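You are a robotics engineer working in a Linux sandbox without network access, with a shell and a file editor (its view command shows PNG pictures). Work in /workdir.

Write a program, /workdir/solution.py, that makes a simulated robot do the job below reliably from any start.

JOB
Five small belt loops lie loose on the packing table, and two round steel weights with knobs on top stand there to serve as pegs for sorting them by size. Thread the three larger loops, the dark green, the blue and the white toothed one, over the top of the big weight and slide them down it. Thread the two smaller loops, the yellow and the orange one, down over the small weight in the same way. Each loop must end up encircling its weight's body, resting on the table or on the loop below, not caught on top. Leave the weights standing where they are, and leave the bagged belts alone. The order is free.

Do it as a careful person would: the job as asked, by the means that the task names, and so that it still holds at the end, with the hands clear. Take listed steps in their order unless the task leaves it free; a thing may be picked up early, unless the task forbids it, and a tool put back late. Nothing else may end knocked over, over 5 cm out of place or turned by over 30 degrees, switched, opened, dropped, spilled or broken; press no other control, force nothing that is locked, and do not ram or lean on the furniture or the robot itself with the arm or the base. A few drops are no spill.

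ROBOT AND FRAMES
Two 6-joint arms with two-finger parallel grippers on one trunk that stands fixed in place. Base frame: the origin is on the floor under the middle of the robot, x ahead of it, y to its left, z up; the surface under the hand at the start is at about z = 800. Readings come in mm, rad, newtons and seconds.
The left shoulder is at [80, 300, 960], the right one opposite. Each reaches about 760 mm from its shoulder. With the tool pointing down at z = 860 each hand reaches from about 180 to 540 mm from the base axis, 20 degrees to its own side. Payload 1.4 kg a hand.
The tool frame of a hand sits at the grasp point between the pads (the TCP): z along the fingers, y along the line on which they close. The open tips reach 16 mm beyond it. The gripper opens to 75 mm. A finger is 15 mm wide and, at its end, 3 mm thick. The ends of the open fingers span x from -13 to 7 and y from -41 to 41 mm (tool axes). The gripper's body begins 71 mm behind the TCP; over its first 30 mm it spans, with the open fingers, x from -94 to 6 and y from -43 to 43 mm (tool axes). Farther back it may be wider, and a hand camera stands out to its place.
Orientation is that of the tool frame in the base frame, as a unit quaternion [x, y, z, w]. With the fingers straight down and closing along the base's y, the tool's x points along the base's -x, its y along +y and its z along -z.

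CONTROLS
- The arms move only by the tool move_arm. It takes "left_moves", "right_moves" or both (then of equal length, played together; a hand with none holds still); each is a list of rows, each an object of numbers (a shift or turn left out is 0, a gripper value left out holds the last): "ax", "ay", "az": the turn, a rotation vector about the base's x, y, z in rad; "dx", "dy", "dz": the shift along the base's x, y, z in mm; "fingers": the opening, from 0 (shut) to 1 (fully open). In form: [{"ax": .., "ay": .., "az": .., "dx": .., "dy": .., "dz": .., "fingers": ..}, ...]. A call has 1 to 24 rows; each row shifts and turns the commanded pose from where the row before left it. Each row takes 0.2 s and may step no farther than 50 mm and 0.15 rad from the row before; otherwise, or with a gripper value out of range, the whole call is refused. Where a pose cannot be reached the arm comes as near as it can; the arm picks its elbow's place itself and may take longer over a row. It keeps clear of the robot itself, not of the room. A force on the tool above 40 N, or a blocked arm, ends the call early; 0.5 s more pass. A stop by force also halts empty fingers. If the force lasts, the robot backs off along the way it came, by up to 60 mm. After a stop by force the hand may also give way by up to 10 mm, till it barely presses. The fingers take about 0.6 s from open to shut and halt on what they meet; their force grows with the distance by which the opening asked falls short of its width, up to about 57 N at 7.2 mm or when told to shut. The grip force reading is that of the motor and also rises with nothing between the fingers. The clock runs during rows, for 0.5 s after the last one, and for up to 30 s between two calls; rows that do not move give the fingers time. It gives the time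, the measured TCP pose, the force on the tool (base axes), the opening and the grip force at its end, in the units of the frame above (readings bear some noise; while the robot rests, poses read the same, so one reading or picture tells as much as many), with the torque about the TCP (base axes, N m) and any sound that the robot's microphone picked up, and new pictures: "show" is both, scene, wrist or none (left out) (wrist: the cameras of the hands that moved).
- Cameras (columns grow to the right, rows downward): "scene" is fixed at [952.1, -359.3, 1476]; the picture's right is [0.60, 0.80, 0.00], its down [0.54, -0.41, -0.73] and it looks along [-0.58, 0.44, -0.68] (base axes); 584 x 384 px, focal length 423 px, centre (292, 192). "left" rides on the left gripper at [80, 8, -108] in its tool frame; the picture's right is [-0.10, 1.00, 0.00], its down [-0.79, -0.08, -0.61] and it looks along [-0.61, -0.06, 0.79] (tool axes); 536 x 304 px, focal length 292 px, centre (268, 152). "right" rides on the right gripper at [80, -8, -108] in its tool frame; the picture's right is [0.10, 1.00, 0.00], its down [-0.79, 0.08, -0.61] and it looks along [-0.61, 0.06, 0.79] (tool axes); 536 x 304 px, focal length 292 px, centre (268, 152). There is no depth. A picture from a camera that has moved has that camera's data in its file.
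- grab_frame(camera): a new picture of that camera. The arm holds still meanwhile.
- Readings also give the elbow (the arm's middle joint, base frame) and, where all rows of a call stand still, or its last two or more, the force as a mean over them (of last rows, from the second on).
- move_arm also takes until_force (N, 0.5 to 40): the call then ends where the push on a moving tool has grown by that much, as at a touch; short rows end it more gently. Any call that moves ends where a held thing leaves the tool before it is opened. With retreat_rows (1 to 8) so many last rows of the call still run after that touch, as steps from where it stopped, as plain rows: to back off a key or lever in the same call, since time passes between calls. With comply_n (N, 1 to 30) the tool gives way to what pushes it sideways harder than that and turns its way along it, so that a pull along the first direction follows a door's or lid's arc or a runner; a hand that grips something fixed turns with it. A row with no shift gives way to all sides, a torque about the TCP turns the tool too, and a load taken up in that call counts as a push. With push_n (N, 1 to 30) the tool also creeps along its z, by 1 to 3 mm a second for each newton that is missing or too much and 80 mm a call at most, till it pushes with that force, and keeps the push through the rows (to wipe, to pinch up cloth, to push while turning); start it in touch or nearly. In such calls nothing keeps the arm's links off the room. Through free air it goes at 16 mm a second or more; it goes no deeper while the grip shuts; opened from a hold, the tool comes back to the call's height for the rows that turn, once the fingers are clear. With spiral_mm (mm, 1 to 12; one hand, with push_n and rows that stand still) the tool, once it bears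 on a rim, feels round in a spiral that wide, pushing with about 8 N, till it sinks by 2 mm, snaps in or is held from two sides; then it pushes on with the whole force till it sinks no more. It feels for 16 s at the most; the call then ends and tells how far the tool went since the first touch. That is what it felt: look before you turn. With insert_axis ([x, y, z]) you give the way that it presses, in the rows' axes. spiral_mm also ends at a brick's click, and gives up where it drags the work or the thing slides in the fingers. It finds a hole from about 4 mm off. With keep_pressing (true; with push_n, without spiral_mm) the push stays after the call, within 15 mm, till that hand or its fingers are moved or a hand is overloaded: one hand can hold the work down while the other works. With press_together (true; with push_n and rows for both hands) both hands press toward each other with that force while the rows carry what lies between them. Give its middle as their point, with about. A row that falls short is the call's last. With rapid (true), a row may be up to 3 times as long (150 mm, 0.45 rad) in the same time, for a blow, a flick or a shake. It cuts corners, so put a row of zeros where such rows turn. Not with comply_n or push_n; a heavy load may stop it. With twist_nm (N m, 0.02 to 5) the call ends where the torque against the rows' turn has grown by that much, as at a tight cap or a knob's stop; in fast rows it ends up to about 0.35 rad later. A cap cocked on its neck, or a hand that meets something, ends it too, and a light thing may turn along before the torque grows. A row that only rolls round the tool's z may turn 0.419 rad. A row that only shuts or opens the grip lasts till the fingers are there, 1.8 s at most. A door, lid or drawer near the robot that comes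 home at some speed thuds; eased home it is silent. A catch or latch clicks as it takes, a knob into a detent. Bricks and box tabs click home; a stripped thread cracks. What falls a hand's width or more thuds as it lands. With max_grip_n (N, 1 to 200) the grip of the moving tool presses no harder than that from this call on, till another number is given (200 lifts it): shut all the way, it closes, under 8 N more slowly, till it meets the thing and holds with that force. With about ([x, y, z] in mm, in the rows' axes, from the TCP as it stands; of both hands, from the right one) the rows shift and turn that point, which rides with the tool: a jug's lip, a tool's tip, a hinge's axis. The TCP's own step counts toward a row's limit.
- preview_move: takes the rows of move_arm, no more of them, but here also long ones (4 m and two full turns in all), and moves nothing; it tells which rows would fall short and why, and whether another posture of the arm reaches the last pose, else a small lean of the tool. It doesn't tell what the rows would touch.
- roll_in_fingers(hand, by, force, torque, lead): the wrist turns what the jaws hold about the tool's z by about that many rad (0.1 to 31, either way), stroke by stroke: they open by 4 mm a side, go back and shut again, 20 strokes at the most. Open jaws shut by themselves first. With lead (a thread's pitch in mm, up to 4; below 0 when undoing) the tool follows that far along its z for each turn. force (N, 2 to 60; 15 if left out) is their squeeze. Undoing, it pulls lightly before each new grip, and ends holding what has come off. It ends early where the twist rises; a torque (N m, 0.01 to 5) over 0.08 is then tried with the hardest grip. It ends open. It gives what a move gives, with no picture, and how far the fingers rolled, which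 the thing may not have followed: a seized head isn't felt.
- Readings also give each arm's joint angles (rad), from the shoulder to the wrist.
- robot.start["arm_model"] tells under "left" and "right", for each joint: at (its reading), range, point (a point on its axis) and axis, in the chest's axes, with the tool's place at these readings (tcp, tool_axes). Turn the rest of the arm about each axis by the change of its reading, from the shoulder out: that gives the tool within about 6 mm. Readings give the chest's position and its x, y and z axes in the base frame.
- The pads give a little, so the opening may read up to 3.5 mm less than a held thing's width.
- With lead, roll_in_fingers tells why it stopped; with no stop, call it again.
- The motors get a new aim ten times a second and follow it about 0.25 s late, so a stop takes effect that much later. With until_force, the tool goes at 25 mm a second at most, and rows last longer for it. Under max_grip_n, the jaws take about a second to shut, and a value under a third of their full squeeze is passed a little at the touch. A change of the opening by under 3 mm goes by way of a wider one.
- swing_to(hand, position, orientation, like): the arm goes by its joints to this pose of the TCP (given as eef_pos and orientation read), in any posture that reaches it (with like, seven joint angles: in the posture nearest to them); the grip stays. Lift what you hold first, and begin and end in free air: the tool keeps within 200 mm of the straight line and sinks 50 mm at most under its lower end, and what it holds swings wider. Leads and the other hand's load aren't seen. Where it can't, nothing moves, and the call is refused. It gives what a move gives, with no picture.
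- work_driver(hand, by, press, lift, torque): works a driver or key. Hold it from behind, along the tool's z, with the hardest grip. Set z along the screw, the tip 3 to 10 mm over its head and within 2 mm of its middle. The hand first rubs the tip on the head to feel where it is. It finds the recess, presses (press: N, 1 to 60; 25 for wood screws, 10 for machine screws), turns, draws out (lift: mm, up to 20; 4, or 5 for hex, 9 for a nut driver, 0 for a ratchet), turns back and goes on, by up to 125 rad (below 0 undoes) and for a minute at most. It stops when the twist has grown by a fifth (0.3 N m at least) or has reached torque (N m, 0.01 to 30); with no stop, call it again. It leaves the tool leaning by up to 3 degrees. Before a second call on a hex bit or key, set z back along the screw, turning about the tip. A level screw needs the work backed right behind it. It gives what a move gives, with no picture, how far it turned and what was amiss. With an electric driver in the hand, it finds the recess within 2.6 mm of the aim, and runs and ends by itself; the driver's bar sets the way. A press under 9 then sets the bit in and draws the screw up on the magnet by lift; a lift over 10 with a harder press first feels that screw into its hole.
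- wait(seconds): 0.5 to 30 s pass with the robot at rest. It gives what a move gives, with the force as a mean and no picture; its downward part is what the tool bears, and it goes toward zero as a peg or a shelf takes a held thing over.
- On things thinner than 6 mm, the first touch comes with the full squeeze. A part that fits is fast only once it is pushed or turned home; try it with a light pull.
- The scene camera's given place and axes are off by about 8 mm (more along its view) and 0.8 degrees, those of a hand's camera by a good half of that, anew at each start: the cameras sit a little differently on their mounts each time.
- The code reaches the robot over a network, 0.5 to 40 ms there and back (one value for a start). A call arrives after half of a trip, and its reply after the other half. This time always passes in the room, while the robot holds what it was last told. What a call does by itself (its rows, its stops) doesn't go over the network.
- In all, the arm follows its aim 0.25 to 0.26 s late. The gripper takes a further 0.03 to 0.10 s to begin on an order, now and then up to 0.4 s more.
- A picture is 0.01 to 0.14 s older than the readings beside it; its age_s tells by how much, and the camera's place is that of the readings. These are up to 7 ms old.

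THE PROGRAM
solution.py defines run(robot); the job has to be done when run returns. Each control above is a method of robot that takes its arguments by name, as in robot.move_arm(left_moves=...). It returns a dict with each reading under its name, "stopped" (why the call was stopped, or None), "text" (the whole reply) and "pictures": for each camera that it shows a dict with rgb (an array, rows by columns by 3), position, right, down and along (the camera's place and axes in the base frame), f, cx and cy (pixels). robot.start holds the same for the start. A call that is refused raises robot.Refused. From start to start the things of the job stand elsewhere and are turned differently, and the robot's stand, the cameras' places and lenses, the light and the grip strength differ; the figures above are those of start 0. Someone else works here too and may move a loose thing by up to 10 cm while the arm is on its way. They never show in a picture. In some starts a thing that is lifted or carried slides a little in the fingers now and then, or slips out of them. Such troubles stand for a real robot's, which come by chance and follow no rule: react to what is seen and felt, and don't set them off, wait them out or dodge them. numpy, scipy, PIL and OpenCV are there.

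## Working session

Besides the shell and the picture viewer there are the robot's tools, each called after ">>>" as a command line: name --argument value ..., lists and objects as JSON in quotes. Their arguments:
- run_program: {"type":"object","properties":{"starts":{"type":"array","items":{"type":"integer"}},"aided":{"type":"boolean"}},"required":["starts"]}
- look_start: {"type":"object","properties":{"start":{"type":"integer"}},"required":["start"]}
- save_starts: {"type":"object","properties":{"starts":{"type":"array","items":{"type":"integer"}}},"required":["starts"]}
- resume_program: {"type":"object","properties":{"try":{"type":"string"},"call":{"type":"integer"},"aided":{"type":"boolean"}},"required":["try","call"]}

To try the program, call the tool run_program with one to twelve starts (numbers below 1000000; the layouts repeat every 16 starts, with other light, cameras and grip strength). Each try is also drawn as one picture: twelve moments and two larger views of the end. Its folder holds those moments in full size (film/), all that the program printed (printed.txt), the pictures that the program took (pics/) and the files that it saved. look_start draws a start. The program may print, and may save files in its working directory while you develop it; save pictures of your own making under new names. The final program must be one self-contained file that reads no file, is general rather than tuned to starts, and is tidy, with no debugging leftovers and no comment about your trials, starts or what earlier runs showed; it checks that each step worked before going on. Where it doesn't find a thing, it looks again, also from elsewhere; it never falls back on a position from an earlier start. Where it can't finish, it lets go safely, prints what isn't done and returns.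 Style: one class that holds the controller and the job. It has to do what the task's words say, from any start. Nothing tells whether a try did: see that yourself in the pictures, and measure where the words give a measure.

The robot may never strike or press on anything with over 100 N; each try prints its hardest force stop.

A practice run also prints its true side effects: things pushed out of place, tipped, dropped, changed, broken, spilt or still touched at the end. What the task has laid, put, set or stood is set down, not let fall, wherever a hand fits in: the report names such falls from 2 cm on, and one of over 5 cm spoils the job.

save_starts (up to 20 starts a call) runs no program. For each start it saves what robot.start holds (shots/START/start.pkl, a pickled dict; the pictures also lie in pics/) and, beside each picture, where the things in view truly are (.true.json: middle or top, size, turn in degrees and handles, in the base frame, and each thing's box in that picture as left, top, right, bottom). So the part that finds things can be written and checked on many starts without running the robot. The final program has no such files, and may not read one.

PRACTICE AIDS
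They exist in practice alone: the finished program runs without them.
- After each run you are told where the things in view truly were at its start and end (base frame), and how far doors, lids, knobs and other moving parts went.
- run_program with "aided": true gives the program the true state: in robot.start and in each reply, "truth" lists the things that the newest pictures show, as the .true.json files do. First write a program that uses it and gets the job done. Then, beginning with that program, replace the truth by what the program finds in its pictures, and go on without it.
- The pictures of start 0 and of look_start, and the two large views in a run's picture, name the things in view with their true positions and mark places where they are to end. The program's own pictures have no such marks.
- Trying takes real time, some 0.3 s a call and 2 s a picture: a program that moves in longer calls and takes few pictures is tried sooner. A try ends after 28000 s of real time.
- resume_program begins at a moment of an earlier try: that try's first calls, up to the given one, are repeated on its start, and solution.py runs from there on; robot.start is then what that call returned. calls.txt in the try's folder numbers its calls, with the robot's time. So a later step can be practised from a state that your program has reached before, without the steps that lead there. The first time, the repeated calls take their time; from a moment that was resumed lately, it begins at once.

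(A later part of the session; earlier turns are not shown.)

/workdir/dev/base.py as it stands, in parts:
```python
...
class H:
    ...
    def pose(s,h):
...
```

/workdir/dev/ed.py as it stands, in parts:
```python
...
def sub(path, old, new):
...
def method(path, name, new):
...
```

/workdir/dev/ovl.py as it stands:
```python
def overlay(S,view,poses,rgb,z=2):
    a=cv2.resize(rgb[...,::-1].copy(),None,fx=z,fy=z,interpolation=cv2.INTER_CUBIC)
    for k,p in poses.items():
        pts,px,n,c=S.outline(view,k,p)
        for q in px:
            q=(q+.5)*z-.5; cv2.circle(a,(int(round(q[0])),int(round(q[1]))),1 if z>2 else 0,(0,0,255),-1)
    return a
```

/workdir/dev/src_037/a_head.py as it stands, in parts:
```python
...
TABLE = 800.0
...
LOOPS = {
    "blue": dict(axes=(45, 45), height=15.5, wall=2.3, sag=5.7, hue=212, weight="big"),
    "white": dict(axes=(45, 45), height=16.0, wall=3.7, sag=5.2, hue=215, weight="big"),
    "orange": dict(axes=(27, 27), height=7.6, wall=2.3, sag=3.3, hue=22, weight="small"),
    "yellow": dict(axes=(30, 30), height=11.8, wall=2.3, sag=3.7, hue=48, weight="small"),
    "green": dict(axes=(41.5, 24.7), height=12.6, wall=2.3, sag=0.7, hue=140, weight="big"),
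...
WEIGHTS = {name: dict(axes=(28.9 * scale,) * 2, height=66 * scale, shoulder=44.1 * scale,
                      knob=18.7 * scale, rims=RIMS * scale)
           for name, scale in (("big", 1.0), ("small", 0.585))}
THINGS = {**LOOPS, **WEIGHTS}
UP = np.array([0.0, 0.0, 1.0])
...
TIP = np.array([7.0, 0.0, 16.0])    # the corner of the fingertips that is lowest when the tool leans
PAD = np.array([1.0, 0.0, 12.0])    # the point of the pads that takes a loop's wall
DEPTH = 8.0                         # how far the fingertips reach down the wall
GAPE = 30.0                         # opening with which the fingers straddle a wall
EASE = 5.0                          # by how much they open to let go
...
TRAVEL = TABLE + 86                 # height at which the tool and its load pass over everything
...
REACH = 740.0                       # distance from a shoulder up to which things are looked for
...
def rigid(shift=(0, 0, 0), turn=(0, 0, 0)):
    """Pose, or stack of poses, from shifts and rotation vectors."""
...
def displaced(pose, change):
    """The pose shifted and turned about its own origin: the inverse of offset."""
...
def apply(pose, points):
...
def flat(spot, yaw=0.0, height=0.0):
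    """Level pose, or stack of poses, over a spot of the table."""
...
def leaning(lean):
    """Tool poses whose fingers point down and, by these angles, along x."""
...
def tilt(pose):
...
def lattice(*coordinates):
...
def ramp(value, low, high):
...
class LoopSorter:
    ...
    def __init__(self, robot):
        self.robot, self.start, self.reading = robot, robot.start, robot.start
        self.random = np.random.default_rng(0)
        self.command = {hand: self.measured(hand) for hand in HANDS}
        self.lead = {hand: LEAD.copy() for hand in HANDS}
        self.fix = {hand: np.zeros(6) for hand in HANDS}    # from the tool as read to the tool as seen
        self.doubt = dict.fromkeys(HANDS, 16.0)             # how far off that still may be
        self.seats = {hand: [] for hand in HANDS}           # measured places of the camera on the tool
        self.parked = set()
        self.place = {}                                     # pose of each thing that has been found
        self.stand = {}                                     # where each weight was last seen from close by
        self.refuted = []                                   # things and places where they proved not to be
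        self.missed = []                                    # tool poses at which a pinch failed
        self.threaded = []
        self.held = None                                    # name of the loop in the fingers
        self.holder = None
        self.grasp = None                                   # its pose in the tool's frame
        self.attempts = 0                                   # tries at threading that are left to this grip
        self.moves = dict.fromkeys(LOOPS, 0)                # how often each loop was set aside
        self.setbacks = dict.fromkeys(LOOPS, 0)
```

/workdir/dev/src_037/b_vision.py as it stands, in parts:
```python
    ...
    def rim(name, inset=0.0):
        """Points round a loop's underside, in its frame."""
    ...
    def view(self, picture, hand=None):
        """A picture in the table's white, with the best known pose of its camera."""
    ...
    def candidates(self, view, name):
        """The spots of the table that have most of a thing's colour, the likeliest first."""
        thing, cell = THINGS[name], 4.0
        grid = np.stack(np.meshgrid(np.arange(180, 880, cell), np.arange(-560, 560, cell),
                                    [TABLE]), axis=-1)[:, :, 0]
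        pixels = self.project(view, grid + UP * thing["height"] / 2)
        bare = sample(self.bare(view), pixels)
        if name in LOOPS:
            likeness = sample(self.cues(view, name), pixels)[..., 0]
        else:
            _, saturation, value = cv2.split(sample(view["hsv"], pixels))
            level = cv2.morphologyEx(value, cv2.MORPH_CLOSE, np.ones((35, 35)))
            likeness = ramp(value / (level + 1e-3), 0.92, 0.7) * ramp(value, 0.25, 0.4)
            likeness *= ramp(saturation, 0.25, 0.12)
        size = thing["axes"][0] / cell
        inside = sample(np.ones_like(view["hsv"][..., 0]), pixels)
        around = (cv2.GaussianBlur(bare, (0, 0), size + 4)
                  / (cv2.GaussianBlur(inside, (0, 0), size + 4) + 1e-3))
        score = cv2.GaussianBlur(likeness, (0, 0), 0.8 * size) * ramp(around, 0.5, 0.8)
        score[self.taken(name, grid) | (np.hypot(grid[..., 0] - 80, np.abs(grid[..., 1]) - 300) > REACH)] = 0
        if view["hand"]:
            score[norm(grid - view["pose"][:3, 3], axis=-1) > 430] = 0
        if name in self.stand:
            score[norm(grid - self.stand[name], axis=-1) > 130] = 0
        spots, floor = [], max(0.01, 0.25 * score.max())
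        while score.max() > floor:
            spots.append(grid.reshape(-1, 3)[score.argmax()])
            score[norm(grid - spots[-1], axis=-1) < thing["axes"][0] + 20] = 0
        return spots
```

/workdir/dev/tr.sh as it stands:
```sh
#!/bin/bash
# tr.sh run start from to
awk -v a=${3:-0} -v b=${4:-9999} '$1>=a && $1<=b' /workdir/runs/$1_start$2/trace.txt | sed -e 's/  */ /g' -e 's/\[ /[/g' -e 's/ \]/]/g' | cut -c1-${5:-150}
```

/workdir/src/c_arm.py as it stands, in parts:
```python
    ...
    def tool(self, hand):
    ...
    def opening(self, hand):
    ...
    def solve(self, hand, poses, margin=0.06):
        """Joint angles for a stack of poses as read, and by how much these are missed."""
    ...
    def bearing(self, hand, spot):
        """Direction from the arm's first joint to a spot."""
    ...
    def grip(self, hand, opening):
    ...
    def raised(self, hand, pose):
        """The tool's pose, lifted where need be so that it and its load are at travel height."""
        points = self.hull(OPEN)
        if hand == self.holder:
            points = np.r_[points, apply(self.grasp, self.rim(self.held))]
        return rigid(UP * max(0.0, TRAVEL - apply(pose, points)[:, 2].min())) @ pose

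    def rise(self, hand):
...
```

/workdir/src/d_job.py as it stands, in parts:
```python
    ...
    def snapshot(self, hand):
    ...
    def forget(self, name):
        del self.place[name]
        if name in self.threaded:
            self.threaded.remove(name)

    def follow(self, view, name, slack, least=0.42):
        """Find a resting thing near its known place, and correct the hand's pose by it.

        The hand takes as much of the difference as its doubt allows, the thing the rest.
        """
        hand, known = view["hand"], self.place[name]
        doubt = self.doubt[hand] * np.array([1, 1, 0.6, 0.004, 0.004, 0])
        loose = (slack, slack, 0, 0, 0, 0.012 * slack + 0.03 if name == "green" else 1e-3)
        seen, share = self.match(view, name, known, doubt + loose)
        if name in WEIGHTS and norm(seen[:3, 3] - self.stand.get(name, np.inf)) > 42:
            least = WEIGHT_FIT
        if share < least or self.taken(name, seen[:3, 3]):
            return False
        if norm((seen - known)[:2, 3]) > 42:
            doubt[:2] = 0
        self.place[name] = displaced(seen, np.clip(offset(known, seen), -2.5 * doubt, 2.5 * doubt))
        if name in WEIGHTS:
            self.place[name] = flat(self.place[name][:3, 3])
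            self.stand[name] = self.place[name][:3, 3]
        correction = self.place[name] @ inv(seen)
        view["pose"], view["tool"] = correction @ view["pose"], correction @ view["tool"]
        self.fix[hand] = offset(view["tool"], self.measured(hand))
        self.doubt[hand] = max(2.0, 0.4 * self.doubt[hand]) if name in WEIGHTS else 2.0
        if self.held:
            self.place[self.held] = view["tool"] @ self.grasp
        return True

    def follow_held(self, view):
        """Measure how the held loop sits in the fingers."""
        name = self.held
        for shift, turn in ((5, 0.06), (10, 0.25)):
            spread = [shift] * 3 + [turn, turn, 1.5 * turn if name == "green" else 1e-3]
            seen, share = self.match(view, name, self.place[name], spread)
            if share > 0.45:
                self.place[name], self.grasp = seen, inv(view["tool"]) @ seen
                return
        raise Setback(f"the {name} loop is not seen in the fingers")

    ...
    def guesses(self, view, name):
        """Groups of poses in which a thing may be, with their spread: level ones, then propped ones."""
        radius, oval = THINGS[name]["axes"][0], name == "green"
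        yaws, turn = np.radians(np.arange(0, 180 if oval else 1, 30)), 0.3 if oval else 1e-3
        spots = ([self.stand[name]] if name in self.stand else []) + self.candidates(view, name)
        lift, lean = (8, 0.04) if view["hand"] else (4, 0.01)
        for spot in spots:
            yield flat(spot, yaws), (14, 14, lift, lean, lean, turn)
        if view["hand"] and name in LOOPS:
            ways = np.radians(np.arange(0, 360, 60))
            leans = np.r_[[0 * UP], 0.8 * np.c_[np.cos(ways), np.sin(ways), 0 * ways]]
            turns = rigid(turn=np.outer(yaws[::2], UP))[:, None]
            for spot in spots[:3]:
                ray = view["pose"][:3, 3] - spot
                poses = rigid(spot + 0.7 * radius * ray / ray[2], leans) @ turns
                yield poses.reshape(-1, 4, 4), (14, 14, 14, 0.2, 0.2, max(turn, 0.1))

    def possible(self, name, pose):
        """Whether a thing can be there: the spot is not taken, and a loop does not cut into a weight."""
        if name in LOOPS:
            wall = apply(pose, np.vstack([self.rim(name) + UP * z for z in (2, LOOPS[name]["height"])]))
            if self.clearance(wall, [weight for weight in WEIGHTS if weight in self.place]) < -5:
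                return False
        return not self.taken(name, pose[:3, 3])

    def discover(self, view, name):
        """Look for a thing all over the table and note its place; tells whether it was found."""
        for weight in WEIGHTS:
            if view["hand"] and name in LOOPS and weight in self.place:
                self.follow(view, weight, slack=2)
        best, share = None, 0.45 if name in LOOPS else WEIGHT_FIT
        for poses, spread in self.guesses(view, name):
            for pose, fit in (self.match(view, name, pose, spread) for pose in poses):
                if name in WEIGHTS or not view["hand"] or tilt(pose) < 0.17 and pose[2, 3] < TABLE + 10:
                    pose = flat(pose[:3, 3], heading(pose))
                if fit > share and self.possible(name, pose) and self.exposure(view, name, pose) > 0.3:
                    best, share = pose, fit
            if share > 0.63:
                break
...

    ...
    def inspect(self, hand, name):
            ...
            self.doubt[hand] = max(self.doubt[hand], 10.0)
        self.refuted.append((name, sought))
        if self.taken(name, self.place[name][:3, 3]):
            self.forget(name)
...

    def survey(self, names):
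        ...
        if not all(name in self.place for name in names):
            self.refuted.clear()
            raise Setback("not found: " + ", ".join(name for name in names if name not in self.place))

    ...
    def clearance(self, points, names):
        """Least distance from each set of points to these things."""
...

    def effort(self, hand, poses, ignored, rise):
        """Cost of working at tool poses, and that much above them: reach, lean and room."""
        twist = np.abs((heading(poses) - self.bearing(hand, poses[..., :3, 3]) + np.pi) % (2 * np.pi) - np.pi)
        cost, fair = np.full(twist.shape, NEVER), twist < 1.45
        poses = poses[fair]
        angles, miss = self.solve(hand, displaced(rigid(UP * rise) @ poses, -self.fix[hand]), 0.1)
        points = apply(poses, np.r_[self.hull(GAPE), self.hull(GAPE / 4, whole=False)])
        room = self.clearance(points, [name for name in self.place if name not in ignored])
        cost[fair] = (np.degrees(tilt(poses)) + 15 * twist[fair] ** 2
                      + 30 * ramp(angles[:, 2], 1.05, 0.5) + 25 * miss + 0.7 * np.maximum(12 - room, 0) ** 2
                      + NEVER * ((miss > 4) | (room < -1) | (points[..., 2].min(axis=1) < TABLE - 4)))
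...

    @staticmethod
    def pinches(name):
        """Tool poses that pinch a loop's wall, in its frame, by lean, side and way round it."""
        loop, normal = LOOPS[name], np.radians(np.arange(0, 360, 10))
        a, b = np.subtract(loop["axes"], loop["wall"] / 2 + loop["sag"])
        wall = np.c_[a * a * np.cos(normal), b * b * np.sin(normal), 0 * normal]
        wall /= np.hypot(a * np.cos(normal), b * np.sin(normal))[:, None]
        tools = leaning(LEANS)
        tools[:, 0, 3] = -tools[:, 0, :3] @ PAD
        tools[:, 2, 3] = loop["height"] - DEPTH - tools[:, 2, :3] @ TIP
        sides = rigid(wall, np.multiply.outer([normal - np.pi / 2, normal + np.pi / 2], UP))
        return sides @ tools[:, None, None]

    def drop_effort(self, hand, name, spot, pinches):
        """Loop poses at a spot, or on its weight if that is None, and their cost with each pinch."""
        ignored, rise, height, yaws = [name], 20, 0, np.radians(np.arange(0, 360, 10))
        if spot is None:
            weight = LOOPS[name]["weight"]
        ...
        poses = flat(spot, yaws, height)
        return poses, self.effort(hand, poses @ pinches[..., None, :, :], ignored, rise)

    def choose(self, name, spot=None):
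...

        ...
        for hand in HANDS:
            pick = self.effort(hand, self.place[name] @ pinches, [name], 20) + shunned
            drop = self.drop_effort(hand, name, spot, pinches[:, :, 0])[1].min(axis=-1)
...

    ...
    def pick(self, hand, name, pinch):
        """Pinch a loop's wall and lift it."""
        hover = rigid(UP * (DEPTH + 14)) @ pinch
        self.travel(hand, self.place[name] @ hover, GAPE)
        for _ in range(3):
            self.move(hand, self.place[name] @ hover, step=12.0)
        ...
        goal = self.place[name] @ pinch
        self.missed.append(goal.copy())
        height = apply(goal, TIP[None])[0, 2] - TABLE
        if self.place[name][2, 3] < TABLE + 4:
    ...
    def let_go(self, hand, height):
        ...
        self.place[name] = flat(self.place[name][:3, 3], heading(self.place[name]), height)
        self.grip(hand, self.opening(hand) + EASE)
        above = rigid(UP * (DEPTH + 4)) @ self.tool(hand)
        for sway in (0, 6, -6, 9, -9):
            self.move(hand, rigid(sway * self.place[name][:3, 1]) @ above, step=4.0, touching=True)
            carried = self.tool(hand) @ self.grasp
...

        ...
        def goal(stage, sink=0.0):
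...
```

```bash
cd /workdir; cat dev/vw.py dev/off.py dev/ed.py dev/x3.py
```

```text
import sys,pickle
sys.path.insert(0,'.'); exec(''.join(open('src/%s.py'%n).read() for n in ('a_head','b_vision'))+open('dev/ovl.py').read())
V=pickle.load(open(glob_dir+'/views.pkl','rb')) if 0 else None
import glob
d=sorted(glob.glob('runs/%s'%sys.argv[1].replace(':','_start') if ':' in sys.argv[1] else 'runs/%s*'%sys.argv[1]))[0]; V=pickle.load(open(d+'/views.pkl','rb')); ims=[]
z=2 if len(sys.argv)<=4 else 1.4
for n in sys.argv[2:]:
    e=V[int(n)-1]; S=LoopSorter.__new__(LoopSorter); S.align=lambda v:0; S.opening=lambda h:e['opening']; S.tool=S.measured=lambda h:np.eye(4)
    v=S.view(e['pic'],e['hand']); a=cv2.resize(e['pic']['rgb'][...,::-1].copy(),None,fx=z,fy=z,interpolation=cv2.INTER_CUBIC)
    best={}
    for m in e['matches']:
        if m['name'] not in best or m['share']>best[m['name']]['share']: best[m['name']]=m
    for m in best.values():
        v['pose']=m['cam']; v['tool']=m['tool']; S.place=m['place']
        for q in S.outline(v,m['name'],m['pose'])[1]:
            q=(q+.5)*z-.5; cv2.circle(a,(int(round(q[0])),int(round(q[1]))),1,(0,0,255) if m['share']>.42 else (255,0,255),-1)
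    cv2.putText(a,'v'+n+' '+' '.join('%s %.2f'%(k,m['share']) for k,m in best.items()),(4,a.shape[0]-8),0,.5,(0,255,255),1); ims.append(a)
H=max(a.shape[0] for a in ims); W=max(a.shape[1] for a in ims)
ims=[np.pad(a,((0,H-a.shape[0]),(0,W-a.shape[1]),(0,0))) for a in ims]
c=1 if z==2 else 2
while len(ims)%c: ims.append(ims[0]*0)
cv2.imwrite('view/s.png',np.vstack([np.hstack(ims[i:i+c]) for i in range(0,len(ims),c)]))
import sys,pickle,glob,re,time,os
exec(''.join(open(os.environ.get('SRC','src')+'/%s.py'%n).read() for n in ('a_head','b_vision','c_arm','d_job')))
np.set_printoptions(precision=1,suppress=True,linewidth=200)
def load(e):
    S=LoopSorter.__new__(LoopSorter); S.opening=lambda h:e['opening']; S.tool=S.measured=lambda h:e['measured']
    S.seats={h:[] for h in HANDS}; S.random=np.random.default_rng(0); S.held=e['held']; S.threaded=list(e['threaded']); S.stand={}; S.refuted=[]; S.missed=[]; S.place=dict(e['place'])
    return S,S.view(e['pic'],e['hand'])
def at(S,v,m):
    v['pose']=m['cam']; v['tool']=m['tool']; S.place=dict(m['place'])
A,B,C,D=['/workdir/src/'+n for n in ('a_head.py','b_vision.py','c_arm.py','d_job.py')]
def sub(path, old, new):
    s=open(path).read(); assert s.count(old)==1,(path,old[:60],s.count(old)); open(path,'w').write(s.replace(old,new))
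def method(path, name, new):
    import re
    s=open(path).read(); i=s.index('    def %s('%name)
    m=re.search(r'\n\n(    def |    @static|    # ---)|\Z', s[i:]); j=i+m.start()
    open(path,'w').write(s[:i]+new.strip('\n')+(s[j:] if j<len(s) else '\n'))
def experiment(d):
    rng=np.random.default_rng(int(d.start['right_eef_pos'][0]*10+d.start['left_eef_pos'][1]*1000))
    todo={str(rng.choice(['blue','white','green'])),str(rng.choice(['orange','yellow']))}
    for n in LOOPS:
        if n not in todo and n not in ONTOP: d.setbacks[n]=PATIENCE
    lower=d.lower
    def slip(hand,st):
        name=d.held
        if name not in todo: return lower(hand,st)
        todo.remove(name); w=LOOPS[name]['weight']
        r=rng.uniform(.2,1.3)*LOOPS[name]['axes'][0]; a=rng.uniform(0,6.3)
        g=rigid((r*np.cos(a),r*np.sin(a),8))@d.place[w]@st[0][0]@inv(d.grasp)
        d.move(hand,g); d.grip(hand,12); d.say('STAGED SLIP',name,r); print('staged',name,round(r)); d.grip(hand,0)
    d.lower=slip; d.report=lambda:print(d.threaded)
    d.run()
ONTOP=()
```

```bash
cd /workdir; python3 dev/vw.py 037:154 10 12 13 48 50 52 83 85 87 88
```

```text
(no output)
```

View /workdir/view/s.png

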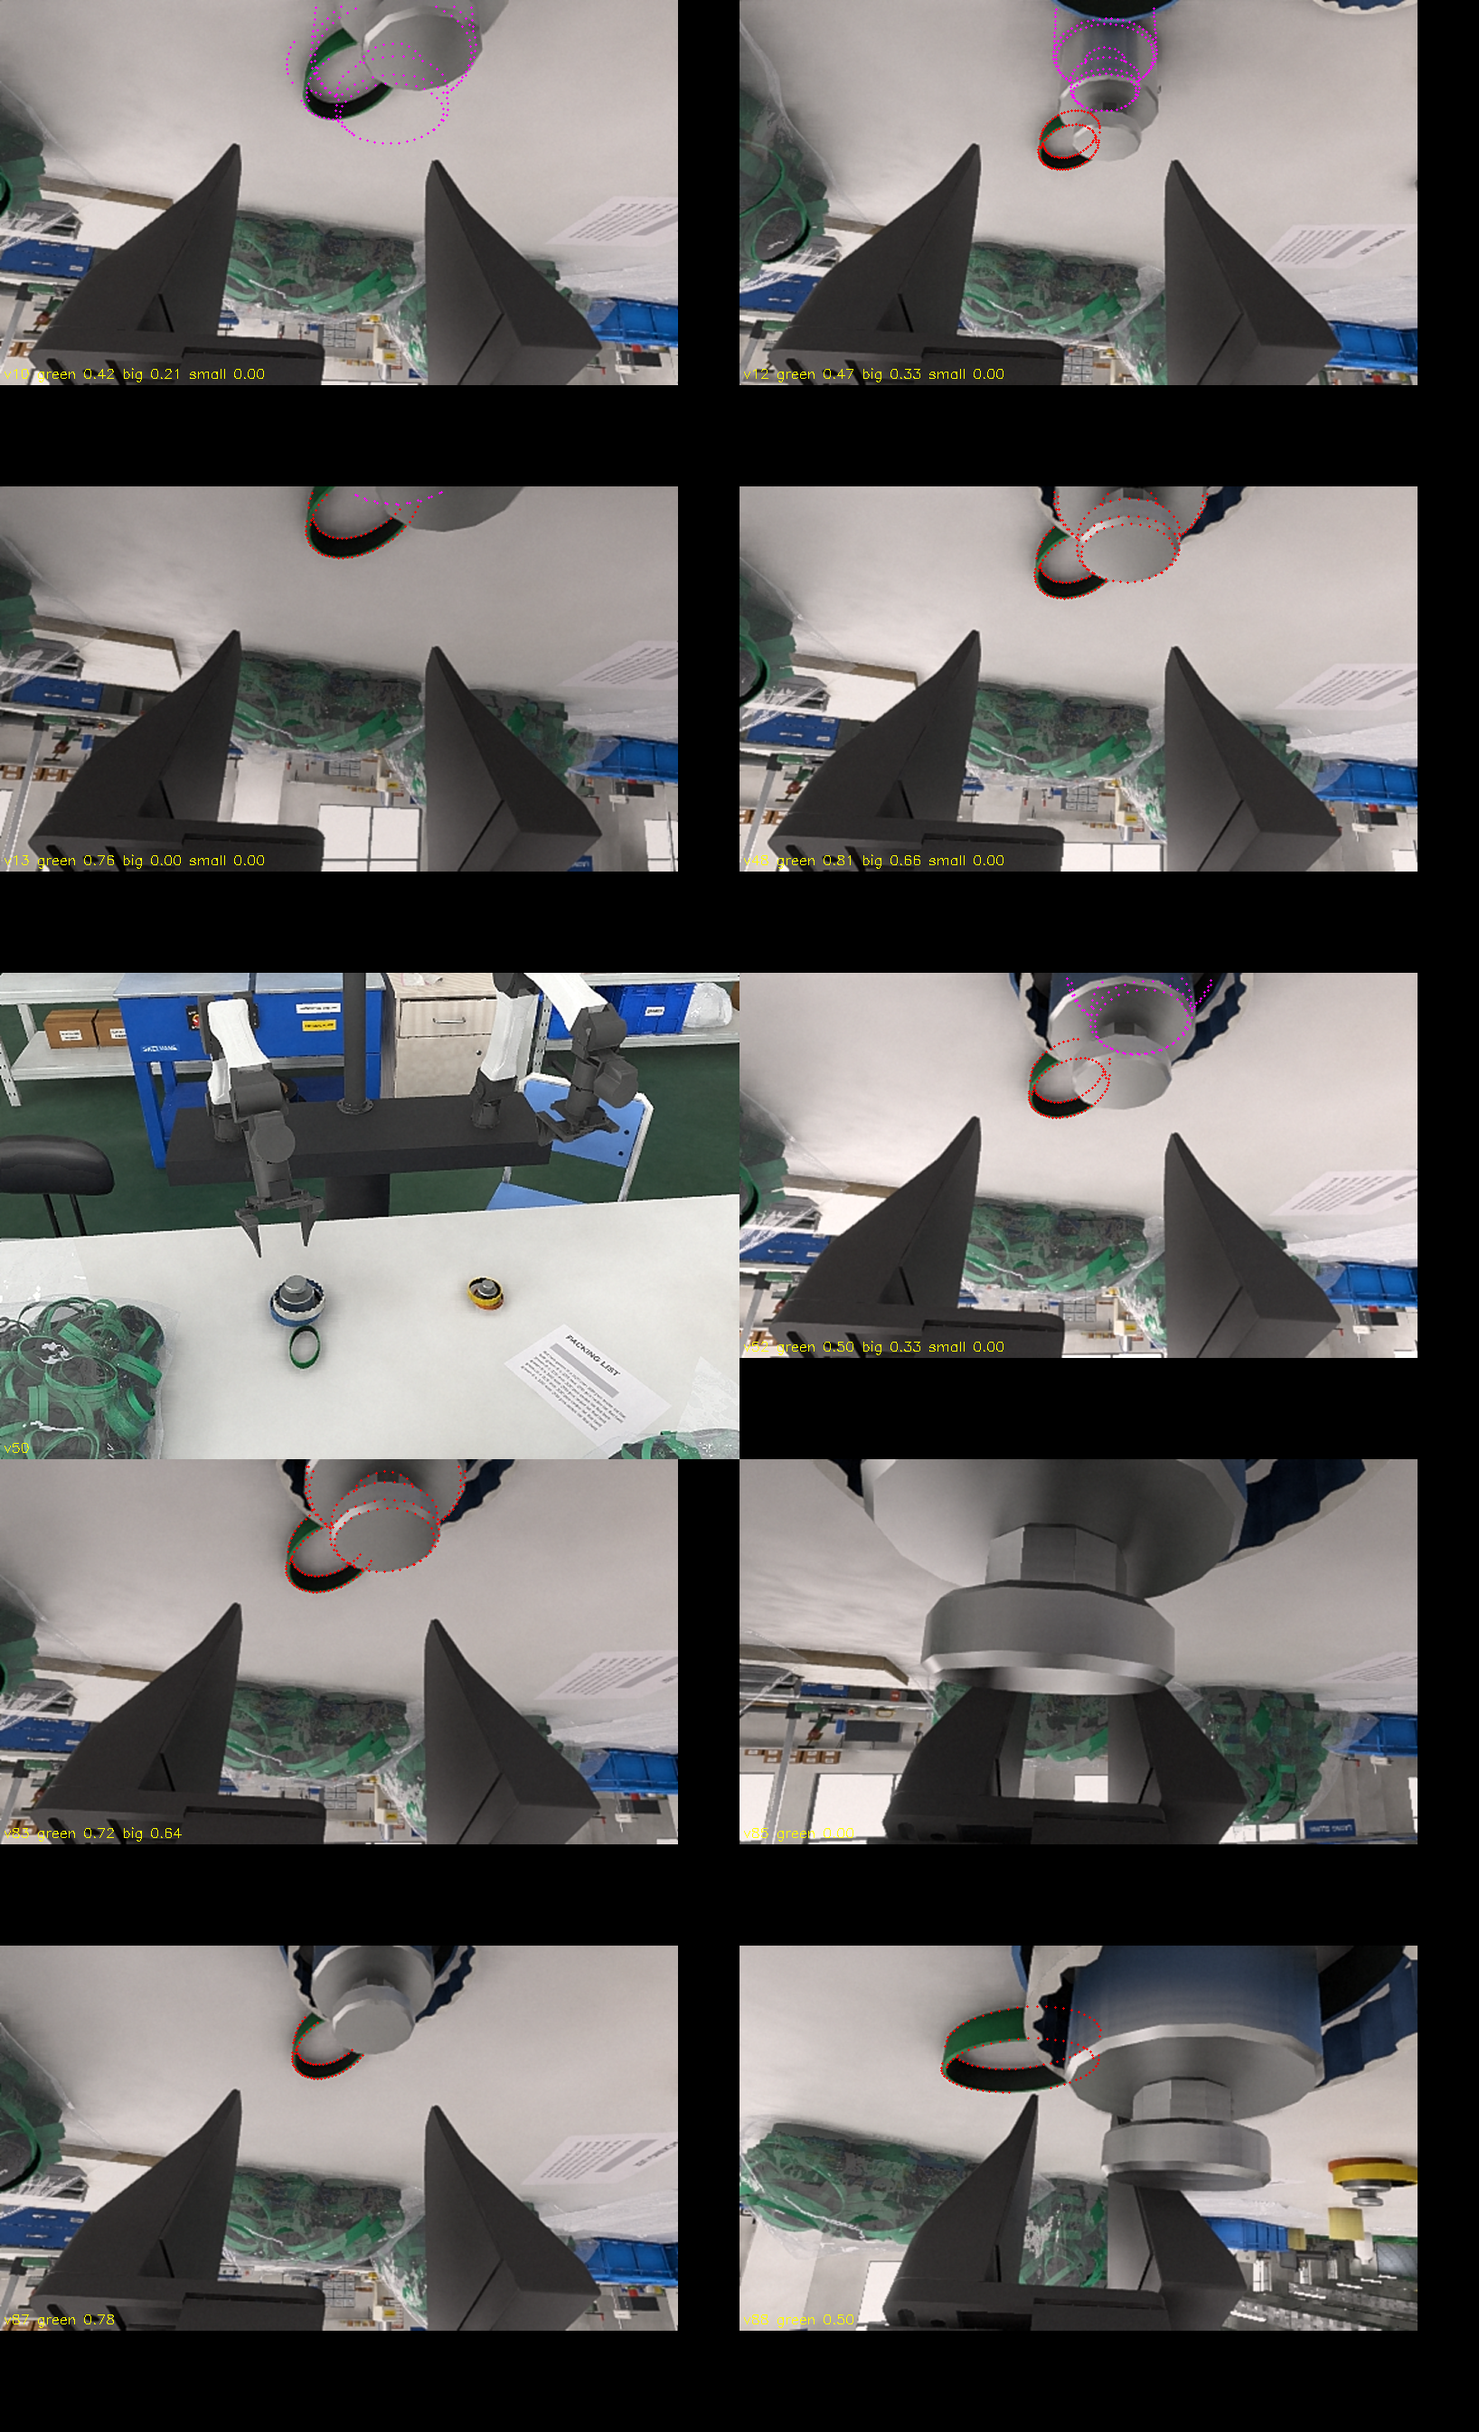

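```bash
cd /workdir; dev/tr.sh 037 154 18 37 170; echo; dev/tr.sh 037 154 155 172 170; echo; dev/tr.sh 037 154 262 304 170
```

```text
 18 31.2 match v6 white 0.67 [9.3 2.8 1.6] [-0.6 1.9 -0.] n 91 sp 5.0
 18 31.2 match v6 big 0.17 [-1.6 -38.5 0.5] [0.5 0.1 -0.] n 220 sp 11.2
 18 31.2 discover v6 right big [568.9 -169.3 800.] 0 [578.0, -162.0, 833.0] 0
 19 34.7 move r [421.1 -122.3 943.1] lean 35 hd 14 miss [-1. 0.1 -3.3] rot 0.6 F [2.8, 2.0, 0.2] op 2.2 
 20 35.5 match v7 white 0.70 [0.4 0.7 -0.3] [0.1 -0. 0.] n 90 sp 5.0
 20 35.5 match v7 big 0.80 [2. -3.3 -2.3] [-0.3 -0.3 -0.] n 216 sp 18.3
 20 35.5 rel seen [-141.4 90.1 101.3] true [-145. 85. 100.] tilt 1.7 1 fix [-11.9 6.4 11.1] [2. -3.7 0.]
 20 35.5 SETBACK another loop lies against the big weight
 22 37.7 move r [441.9 -126.1 909.3] lean 37 hd 20 miss [1.3 0.8 2.4] rot 0.4 F [-0.5, 0.2, 2.2] op 2.2 
 23 39.6 move r [441.9 -126.1 838.3] lean 37 hd 20 miss [0. 0.5 -0.5] rot 0.5 F [-0.3, 0.9, 2.4] op 2.2 
 24 41.2 move r [441.9 -126.1 816.3] lean 37 hd 20 miss [0.6 0.2 -7.] rot 0.5 F [-0.8, -1.3, 5.9] op 2.2 T
 25 42.3 grip 7.2 -> 6.5
 26 43.9 move r [442.2 -125.6 831.7] lean 37 hd 21 miss [1.7 0. 0.9] rot 0.2 F [0.8, 0.3, -2.6] op 6.5 T
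 27 44.6 TRUTH white [433.0, -77.0, 933.0] -> [450.0, -87.0, 808.0] tilt 0
 27 44.6 match v9 white 0.65 [-0.6 -1.7 -7.] [0.4 0.6 -0.] n 97 sp 3.0
 28 47.3 move r [440.6 -125.5 903.1] lean 37 hd 21 miss [1.3 0.7 1.8] rot 0.0 F [0.8, 0.0, -2.1] op 6.5 
 29 49.3 move r [595. -173.4 903.4] lean 30 hd 13 miss [0.6 1.1 11.2] rot 2.1 F [-1.0, -0.7, 0.5] op 75.0 
 30 50.0 match v10 green 0.00 [-34.7 9.3 -3.2] [0.1 -0.6 4.6] n 18 sp 14.4
 30 50.0 discover v10 right green False False [670.0, -154.0, 806.0] 0
 31 50.0 discover v11 None green [665.3 -156.9 800.] 0 [670.0, -154.0, 806.0] 0
 32 68.1 move r [597.3 -174.4 903.5] lean 28 hd 14 miss [-2.9 -0.9 -3.] rot 1.4 F [9.5, 2.1, 2.3] op 75.0 
 33 69.5 move r [548.5 -184.5 943.4] lean 30 hd 13 miss [-3.4 -0.6 -9.] rot 2.1 F [-10.9, -1.9, -3.4] op 75.0 
 34 70.2 match v12 green 0.08 [45.1 -18.6 7.8] [0.1 -0.8 3.8] n 116 sp 18.1
 34 70.2 discover v12 right green [716.9 -143.4 832.2] 5 [670.0, -154.0, 806.0] 0
 35 83.5 move r [632.9 -163.4 902.8] lean 40 hd 13 miss [5. 1. -4.2] rot 0.3 F [-2.7, -0.4, 1.6] op 75.0 
 36 84.3 match v13 green 0.04 [-34.3 12.2 -3.7] [-0.2 -0.4 -0.8] n 116 sp 18.5
 36 84.3 discover v13 right green [667.4 -145.3 800.] 0 [670.0, -154.0, 806.0] 0
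 36 84.3 SETBACK the green loop is not where it was
 37 88.3 move r [460.6 -204.5 902.6] lean 6 hd 13 miss [-1.5 1. 0.7] rot 0.5 F [4.6, 0.9, 0.2] op 75.0 

155 274.1 discover v47 None green [664.1 -156.9 800.] 0 [670.0, -154.0, 806.0] 0
156 278.3 move r [586.9 -175.2 903.1] lean 35 hd 13 miss [-2.1 -0.7 -0.5] rot 0.3 F [-12.3, -2.6, -2.1] op 75.0 
157 279.0 match v48 green 0.79 [7.1 2.8 -10.3] [0.9 -0.2 -1.5] n 54 sp 22.6
157 279.0 fix [-11.8 -4.4 8.4] [0.7 -4.5 0.1]
157 279.0 discover v48 right green [668.4 -161. 800.] 0 [670.0, -154.0, 806.0] 0
158 282.1 move r [551.5 -187.7 943.4] lean 30 hd 13 miss [-1.2 0.5 1.9] rot 0.1 F [0.9, 0.3, -2.0] op 75.0 
159 282.8 match v49 green 0.78 [-1.4 -2.3 -4.] [1.4 -1.8 -1.6] n 72 sp 18.1
159 282.8 fix [-5.9 1.6 16.5] [-0.7 -2.7 0.1]
159 282.8 match v49 big 0.55 [6.2 3.4 4.4] [-0. 0.3 0.] n 165 sp 15.0
159 282.8 CHOOSE green None right lean 30 nu 30 excess 1000
160 282.8 CHOOSE green [445. -160. 803.] right lean 35 nu 60 excess 52
161 285.8 move r [637.7 -142.5 903.1] lean 35 hd 20 miss [3.4 3.3 9.6] rot 0.4 F [1.2, 0.5, 1.2] op 29.4 
162 287.6 move r [637.7 -142.5 843.7] lean 35 hd 20 miss [-0.3 1.4 -3.6] rot 0.6 F [-5.6, -1.2, 1.8] op 29.4 
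163 288.3 match v51 green 0.53 [6.7 8.3 2.8] [-0.4 0.1 -2.4] n 34 sp 6.7
163 288.3 SETBACK the green loop is not under the hand
164 290.2 move r [638. -143.9 903.2] lean 36 hd 20 miss [-1.2 -0.6 3.] rot 0.4 F [15.7, 3.1, 0.3] op 29.4 
165 291.4 move r [598.3 -177. 903.4] lean 30 hd 13 miss [-3.3 -2. -12.1] rot 2.3 F [-11.1, -2.6, -3.2] op 74.7 
166 292.2 match v52 green 0.46 [32.8 4.9 5.5] [0.1 -0.2 5.3] n 109 sp 12.3
166 292.2 discover v52 right green [665.2 -154.6 820.1] 15 [670.0, -154.0, 806.0] 0
167 307.1 move r [562.7 -179.2 943.5] lean 24 hd 14 miss [3.4 1.2 12.5] rot 2.0 F [1.7, -0.1, -1.5] op 74.7 
168 307.9 match v53 green 0.56 [-17.4 -2. -6.3] [-0.9 0.7 -0.4] n 73 sp 18.1
168 307.9 fix [10.1 1.7 21.3] [0.2 -3.4 0.1]
168 307.9 match v53 big 0.37 [24.5 7.6 1.5] [0.3 0.5 -0.] n 212 sp 15.0
168 307.9 CHOOSE green None right lean 24 nu 40 excess 24
169 310.4 move r [625.3 -128.6 906.7] lean 39 hd 18 miss [-3.7 -1.9 -8.5] rot 1.4 F [-1.3, -0.4, 1.7] op 29.8 
170 312.4 move r [625.3 -128.6 854.7] lean 39 hd 18 miss [-2.9 0.2 -6.2] rot 0.7 F [1.2, -0.2, 1.4] op 29.8 
171 313.1 match v54 green 0.00 [0. 0. 0.] [0. 0. 0.] n 15 sp 6.9
171 313.1 SETBACK the green loop is not under the hand
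172 314.9 move r [628.2 -128.8 906.6] lean 39 hd 18 miss [1.7 1.6 5.6] rot 0.6 F [2.8, 0.1, -1.5] op 29.8 

262 763.5 match v91 green 0.49 [-1.6 -0.6 0.2] [-0.3 0.3 -0.6] n 76 sp 5.0
262 763.5 match v91 big 0.59 [11.1 11.2 14.3] [1. 0.9 0.] n 230 sp 19.6
262 763.5 rel seen [-139.6 -152.2 79.4] true [-129. -153. 80.] tilt 3.6 3 fix [-9.4 -7.4 13.] [-1.3 -5.3 0.2]
262 763.5 DESCENT green (array([0., 0., 74.]), 3.0) (array([0. , 0. , 52.1]), 3.0) (array([0. , 0. , 44.1]), 3.0)
263 766.5 move r [435.5 -224.4 907.2] lean 51 hd 12 miss [11.2 2.6 12.5] rot 2.7 F [-4.1, -1.8, 0.8] op 1.2 
264 767.6 move r [435.5 -224.4 895.2] lean 51 hd 12 miss [3.7 1.5 3.8] rot 1.1 F [0.2, 0.8, 2.0] op 1.2 
265 768.4 match v92 green 0.79 [0.3 0.6 0.1] [0.2 -0.1 1.6] n 77 sp 5.0
265 768.4 match v92 big 0.78 [-7. -11.4 -0.7] [-1.6 -0.1 -0.] n 163 sp 8.6
265 768.4 rel seen [3.4 8.1 44.3] true [6. 8. 44.] tilt 1.9 2 fix [-2.2 1.3 14.7] [0.4 -5.1 0.1]
266 770.2 move r [436. -224.3 895.] lean 51 hd 10 miss [1.8 0.9 5.9] rot 1.1 F [4.0, 0.9, -2.6] op 1.2 
267 771.2 move r [436. -224.3 895.] lean 51 hd 10 miss [1.4 1. 4.3] rot 0.8 F [2.1, 0.5, -1.1] op 1.2 
268 772.2 move r [436. -224.3 895.] lean 51 hd 10 miss [1.5 0. 3.1] rot 0.7 F [4.1, -0.4, -1.2] op 1.2 
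269 773.1 move r [436. -224.3 895.] lean 51 hd 10 miss [1.2 1.1 3.] rot 0.6 F [4.0, 0.0, -1.6] op 1.2 
270 774.1 move r [436. -224.3 895.] lean 51 hd 10 miss [0.6 0.9 0.9] rot 0.2 F [2.6, 0.3, -1.5] op 1.2 
271 774.8 match v93 green 0.73 [0.1 -0.3 -0.2] [-0. 0.1 -0.1] n 77 sp 5.0
271 774.8 match v93 big 0.76 [0.4 -0.5 -0.2] [-0.1 -0.1 0.] n 166 sp 4.7
271 774.8 rel seen [-0.8 -0.9 46.3] true [2. -1. 46.] tilt 0.4 0 fix [-2.5 1.6 15.] [0.5 -5. 0.1]
272 777.2 move r [435.8 -224.1 873.3] lean 51 hd 10 miss [-6.7 -0.4 -13.] rot 1.9 F [-4.8, -0.8, 8.5] op 1.6 
272 777.2 SETBACK the green loop caught on the big weight
273 778.4 move r [442.5 -223.7 907.8] lean 53 hd 10 miss [2.5 1.3 3.2] rot 0.6 F [-0.3, 0.2, -3.4] op 1.2 
274 780.2 move r [371.3 -356.5 910.4] lean 47 hd 7 miss [0.9 3.3 0.7] rot 0.5 F [0.2, 1.0, -2.4] op 1.2 
275 780.9 match v94 green 0.62 [-0.8 0.1 0.1] [-0.2 0.3 0.1] n 77 sp 5.0
275 780.9 match v94 big 0.62 [3.1 9.1 4.4] [1.4 0.3 0.] n 229 sp 12.1
275 780.9 rel seen [-72.8 -144. 59.6] true [-64. -145. 60.] tilt 4.4 4 fix [-6.3 -4.9 12.8] [-0.9 -5.4 0.2]
275 780.9 DESCENT green (array([0., 0., 74.]), 3.0) (array([0. , 0. , 52.1]), 3.0) (array([0. , 0. , 44.1]), 3.0)
276 783.8 move r [436.6 -224.2 907.2] lean 51 hd 10 miss [4.5 1.1 7.2] rot 1.3 F [-5.5, -1.6, -0.9] op 1.2 
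277 784.8 move r [436.6 -224.2 895.2] lean 51 hd 10 miss [1.7 0.3 1.4] rot 0.8 F [1.6, 0.4, 1.7] op 1.2 
278 785.5 match v95 green 0.82 [0.6 0. 0.] [0.1 -0.1 0.] n 77 sp 5.0
278 785.5 match v95 big 0.78 [-3. -7.7 -1.] [-1.2 -0.3 -0.] n 170 sp 6.2
278 785.5 rel seen [2.2 5.8 46.8] true [5. 6. 46.] tilt 1.5 1 fix [-2.8 0.7 14.6] [0.4 -5.1 0.1]
279 787.5 move r [436. -224.1 895.1] lean 51 hd 10 miss [1.3 1.8 1.9] rot 0.6 F [3.3, 1.5, -0.8] op 1.2 
280 788.4 move r [436. -224.1 895.1] lean 51 hd 10 miss [1.4 0.9 1.3] rot 0.5 F [1.2, -0.5, -1.4] op 1.2 
281 789.4 move r [436. -224.1 895.1] lean 51 hd 10 miss [1.3 0.6 0.8] rot 0.3 F [1.0, 0.0, -1.9] op 1.2 
282 790.4 move r [436. -224.1 895.1] lean 51 hd 10 miss [1.2 0.8 1.] rot 0.3 F [-1.5, 0.5, 1.6] op 1.2 
283 791.3 move r [436. -224.1 895.1] lean 51 hd 10 miss [1.3 0.6 1.3] rot 0.4 F [-2.7, -0.2, 0.5] op 1.2 
284 792.3 move r [436. -224.1 895.1] lean 51 hd 10 miss [0.5 0.2 0.2] rot 0.2 F [1.9, -0.3, -2.3] op 1.2 
285 793.0 match v96 green 0.68 [0. -0.1 -0.2] [-0.1 0.1 0.] n 77 sp 5.0
285 793.0 match v96 big 0.77 [0.7 -0.5 -0.4] [-0.1 -0.1 -0.] n 169 sp 4.0
285 793.0 rel seen [-0.9 0.1 47.3] true [3. 0. 47.] tilt 0.2 1 fix [-3.3 1. 15.2] [0.5 -5. 0.1]
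286 795.5 move r [436. -224.1 873.5] lean 51 hd 10 miss [-6.6 -0.3 -13.2] rot 2.0 F [-5.0, 0.1, 8.8] op 1.6 
286 795.5 SETBACK the green loop caught on the big weight
288 796.8 move r [442.6 -223.7 908.] lean 53 hd 10 miss [1.1 -0.3 2.3] rot 0.2 F [0.4, -1.4, -1.5] op 1.2 
289 798.6 move r [406.9 -95.8 907.4] lean 51 hd -10 miss [1.5 0.5 2.1] rot 0.4 F [-4.7, -6.9, -0.3] op 1.2 
290 800.6 move r [406.9 -95.8 836.4] lean 51 hd -10 miss [2.4 2.5 4.3] rot 0.7 F [-1.2, -0.5, 2.1] op 1.2 
291 802.2 move r [406.9 -95.8 814.4] lean 51 hd -10 miss [-2.1 0.7 -12.9] rot 2.2 F [-5.6, -2.2, 11.0] op 1.2 T
292 803.3 grip 6.2 -> 6.8
293 804.9 move r [409.6 -97. 833.8] lean 53 hd -11 miss [0.2 0.9 1.8] rot 0.4 F [-1.3, -0.2, -1.8] op 6.5 T
294 805.6 TRUTH green [465.0, -250.0, 874.0] -> [417.0, -122.0, 806.0] tilt 0
294 805.6 match v98 green 0.83 [0.8 2. -3.8] [-0.8 0.6 0.8] n 78 sp 3.0
295 807.1 move r [414.8 -94.1 833.8] lean 53 hd -11 miss [0.4 0. 2.4] rot 0.2 F [-3.9, -1.6, 1.7] op 6.8 T
296 807.8 TRUTH green [417.0, -122.0, 806.0] -> [418.0, -121.0, 809.0] tilt 6
296 807.8 match v99 green 0.75 [-3.6 -1.8 -0.7] [-4.8 5. -0.1] n 80 sp 3.0
297 809.4 move r [404.3 -100. 833.8] lean 53 hd -11 miss [-1. -0.3 0.9] rot 0.2 F [2.5, 3.0, -1.2] op 6.5 T
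298 810.1 TRUTH green [418.0, -121.0, 809.0] -> [416.0, -125.0, 806.0] tilt 0
298 810.1 match v100 green 0.84 [2.8 2.1 -4.4] [-0.7 0.5 2.3] n 78 sp 3.0
299 812.0 move r [417.4 -92.6 833.8] lean 53 hd -11 miss [1.2 1.2 2.] rot 0.3 F [-2.6, -2.5, 0.9] op 6.8 T
300 812.7 TRUTH green [416.0, -125.0, 806.0] -> [417.0, -121.0, 810.0] tilt 8
300 812.7 match v101 green 0.82 [-8.1 -1. -0.2] [-5.7 7. -2.4] n 81 sp 3.0
301 814.8 move r [401.7 -101.4 833.8] lean 53 hd -11 miss [-0.3 1. 0.] rot 0.4 F [3.0, 2.0, -2.1] op 6.5 T
302 815.5 TRUTH green [417.0, -121.0, 810.0] -> [414.0, -128.0, 806.0] tilt 0
302 815.5 match v102 green 0.84 [3.6 1.7 -5.5] [-0.7 0.8 1.4] n 78 sp 3.0
303 817.8 move r [402.1 -102.4 904.7] lean 53 hd -10 miss [-0.7 0.5 0.4] rot 0.5 F [0.0, -0.8, -2.5] op 6.5 
304 820.8 move r [300. -380. 950.] lean 0 hd -17 miss [1.1 -1. 1.6] rot 0.7 F [-4.1, 1.8, -1.4] op 6.5 
```

```bash
cd /workdir; cat > /tmp/e.py <<'EOF'
exec(open('dev/ed.py').read())
sub(A,'''DEPTH = 8.0 ''','''EYE = np.array([80.0, 0.0, -108.0])   # about where the camera rides on the tool
DEPTH = 8.0 ''')
method(B,'taken','''
    @staticmethod
    def covered(spots, things):
        """Whether spots lie within any of these pairs of a thing and a place."""
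        return sum((norm(spots[..., :2] - place[:2, 3], axis=-1) < THINGS[name]["axes"][0] + 10)
                   & (spots[..., 2] < place[2, 3] + 9) for name, place in things) > np.zeros(spots.shape[:-1])

    def taken(self, name, spots):
        """Whether these spots hold another thing that could pass for this one."""
        own = [name, self.held] + [loop for loop in self.threaded if LOOPS[loop]["weight"] == name]
        return self.covered(spots, [(other, place) for other, place in self.place.items() if other not in own
                                    and (name in WEIGHTS or {name, other} == {"white", "blue"})])

    def ruled_out(self, name, spots):
        """Whether these spots are taken, or were searched for this thing in vain."""
        return self.taken(name, spots) | self.covered(spots, [(name, place) for place in self.refuted[name]])
''')
sub(B,'''        score[self.taken(name, grid) | (np.hypot(grid[..., 0] - 80, np.abs(grid[..., 1]) - 300) > REACH)] = 0
''','''        score[self.ruled_out(name, grid)] = 0
        score[np.hypot(grid[..., 0] - 80, np.abs(grid[..., 1]) - 300) > REACH] = 0
''')
sub(A,'''        self.refuted = []                                   # things and places where they proved not to be
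''','''        self.refuted = {name: [] for name in THINGS}        # places where each thing proved not to be
''')
sub(D,'''        self.refuted.append((name, sought))
        if self.taken(name, self.place[name][:3, 3]):''','''        self.refuted[name].append(sought)
        if self.ruled_out(name, self.place[name][:3, 3]):''')
sub(D,'''            self.refuted.clear()
''','''            self.refuted = {name: [] for name in THINGS}
''')
sub(D,'''        return not self.taken(name, pose[:3, 3])
''','''        return not self.ruled_out(name, pose[:3, 3])

    def propped(self, name, pose):
        """Whether a loop seems to be off the table, and there is something that could hold it there."""
        if tilt(pose) < 0.17 and pose[2, 3] < TABLE + 10:
            return False
        beneath = apply(pose, self.rim(name)) * (1, 1, 0) + (TABLE + 3) * UP
        others = [other for other in self.place if other != name]
        return self.clearance(beneath, others) < 5 or not set(WEIGHTS) <= set(others)
''')
sub(D,'''Whether a thing can be there: the spot is not taken, and a loop does not cut into a weight.''','''Whether a thing can be there: the spot is not ruled out, and a loop cuts into no weight.''')
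sub(D,'''        for weight in WEIGHTS:
            if view["hand"] and name in LOOPS and weight in self.place:
                self.follow(view, weight, slack=2)
        best,''','''        if view["hand"] and name in LOOPS:
            self.anchor(view)
        best,''')
sub(D,'''not view["hand"] or tilt(pose) < 0.17 and pose[2, 3] < TABLE + 10:''','''not view["hand"] or not self.propped(name, pose):''')
sub(D,'''        hand, known = view["hand"], self.place[name]
        doubt =''','''        hand, known = view["hand"], self.place[name]
        if name in LOOPS and self.blocked(view["tool"], known[:3, 3]) > 0.5:
            self.anchor(view)
        doubt =''')
sub(D,'''    def follow_held(self, view):''','''    def anchor(self, view):
        """Correct the hand's pose by the weights that its camera sees."""
        for weight in WEIGHTS:
            if weight in self.place:
                self.follow(view, weight, slack=2)

    def follow_held(self, view):''')
method(D,'vantage','''
    def blocked(self, tools, spot):
        """How much, from 0 to 1, a weight stands between a spot and the camera at these tool poses."""
        target = flat(spot, height=10)[:3, 3]
        sight = target + np.linspace(0, 1, 25)[:, None] * (apply(tools, EYE[None]) - target)
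        weights = [weight for weight in WEIGHTS
                   if weight in self.place and norm((self.place[weight][:3, 3] - target)[:2]) > 40]
        return ramp(self.clearance(sight, weights), 25, -15)

    def vantage(self, hand, spot, lift=0.0):
        """The most upright pose from which the hand's camera has a clear view of a spot."""
        lean, twist = lattice(LEANS, (0, -0.3, 0.3, -0.6, 0.6)).T
        back = 30 + (80 + 1.4 * lift) * np.sin(lean) + 0.5 * lift
        aside = (45 + 65 * np.sin(lean)) * (np.sign(self.grasp[1, 3]) if hand == self.holder else 0)
        over = flat(spot, self.bearing(hand, spot) + twist, TRAVEL - TABLE + lift)
        poses = over @ rigid(np.c_[-back, aside, 0 * back]) @ leaning(lean) @ rigid(-TIP)
        cost = self.solve(hand, displaced(poses, -self.fix[hand]), 0.1)[1] + 10 * lean
        cost += 15 * np.abs(twist) + 60 * self.blocked(poses, spot)
        if hand == self.holder:
            cost -= 60 * (poses @ self.grasp)[:, 2, 2] + 10 * lean
        return poses[cost.argmin()]
''')
sub(D,'''    def effort(self, hand, poses, ignored, rise):
        """Cost of working at tool poses, and that much above them: reach, lean and room."""''','''    def effort(self, hand, poses, spot, ignored, rise):
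        """Cost of working on a spot at tool poses, and that much above them: reach, lean, room and view."""''')
sub(D,'''        poses = poses[fair]
        angles, miss = self.solve(hand, displaced(rigid(UP * rise) @ poses, -self.fix[hand]), 0.1)''','''        poses, higher = poses[fair], rigid(UP * rise) @ poses[fair]
        angles, miss = self.solve(hand, displaced(higher, -self.fix[hand]), 0.1)''')
sub(D,'''15 * twist[fair] ** 2
''','''15 * twist[fair] ** 2 + 80 * self.blocked(higher, spot) ** 2
''')
sub(D,'''pinches[..., None, :, :], ignored, rise)''','''pinches[..., None, :, :], spot, ignored, rise)''')
sub(D,'''            pick = self.effort(hand, self.place[name] @ pinches, [name], 20) + shunned''','''            pick = self.effort(hand, self.place[name] @ pinches, self.place[name][:3, 3], [name], 20) + shunned''')
sub(D,'''        hover = rigid(UP * (DEPTH + 14)) @ pinch
''','''        hover = rigid(UP * (DEPTH + 14)) @ pinch
        self.missed.append(self.place[name] @ pinch)
''')
sub(D,'''        self.missed.append(goal.copy())
''','')
sub(D,'''            self.threaded.remove(name)
        self.rise(hand)
''','''            self.threaded.remove(name)
        self.rise(hand)
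        self.follow_held(self.snapshot(hand))
''')
sub(D,'''        self.grip(hand, self.opening(hand) + EASE)
        above = rigid(UP * (DEPTH + 4)) @ self.tool(hand)
''','''        above = rigid(UP * (DEPTH + 4)) @ self.tool(hand)
        self.grip(hand, self.opening(hand) + EASE)
''')
sub(C,'''apply(self.grasp, self.rim(self.held))]''','''apply(self.grasp, self.rim(self.held) - SLIDE * UP)]''')
sub(A,'''LEANS = ''','''SLIDE = 8.0                         # room under a carried loop, in case it slides in the fingers
LEANS = ''')
EOF
python3 /tmp/e.py; sed -i 's/S.refuted=\[\]/S.refuted={n:[] for n in THINGS}/' dev/off.py; awk 'length>110' src/*.py; dev/build.sh; grep -n "hand.*self.held\b" src/d_job.py | head -20; sed -n 145,156p runs/037_start154/calls.txt
```

```text
            pick = self.effort(hand, self.place[name] @ pinches, self.place[name][:3, 3], [name], 20) + shunned
1189 solution.py
148:            self.travel(hand, self.vantage(hand, sought[:3, 3], lift), None if self.held else OPEN)
395:        hand, name = self.holder, self.held
434:        hand, name, weight = self.holder, self.held, LOOPS[self.held]["weight"]
145 259.6 s move_arm
146 260.4 s move_arm
147 262.2 s move_arm
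148 263.3 s move_arm
149 264.9 s move_arm
150 265.6 s move_arm
151 268.0 s move_arm
152 269.6 s move_arm
153 270.3 s move_arm
154 274.1 s move_arm
155 274.2 s grab_frame
156 278.3 s move_arm
```

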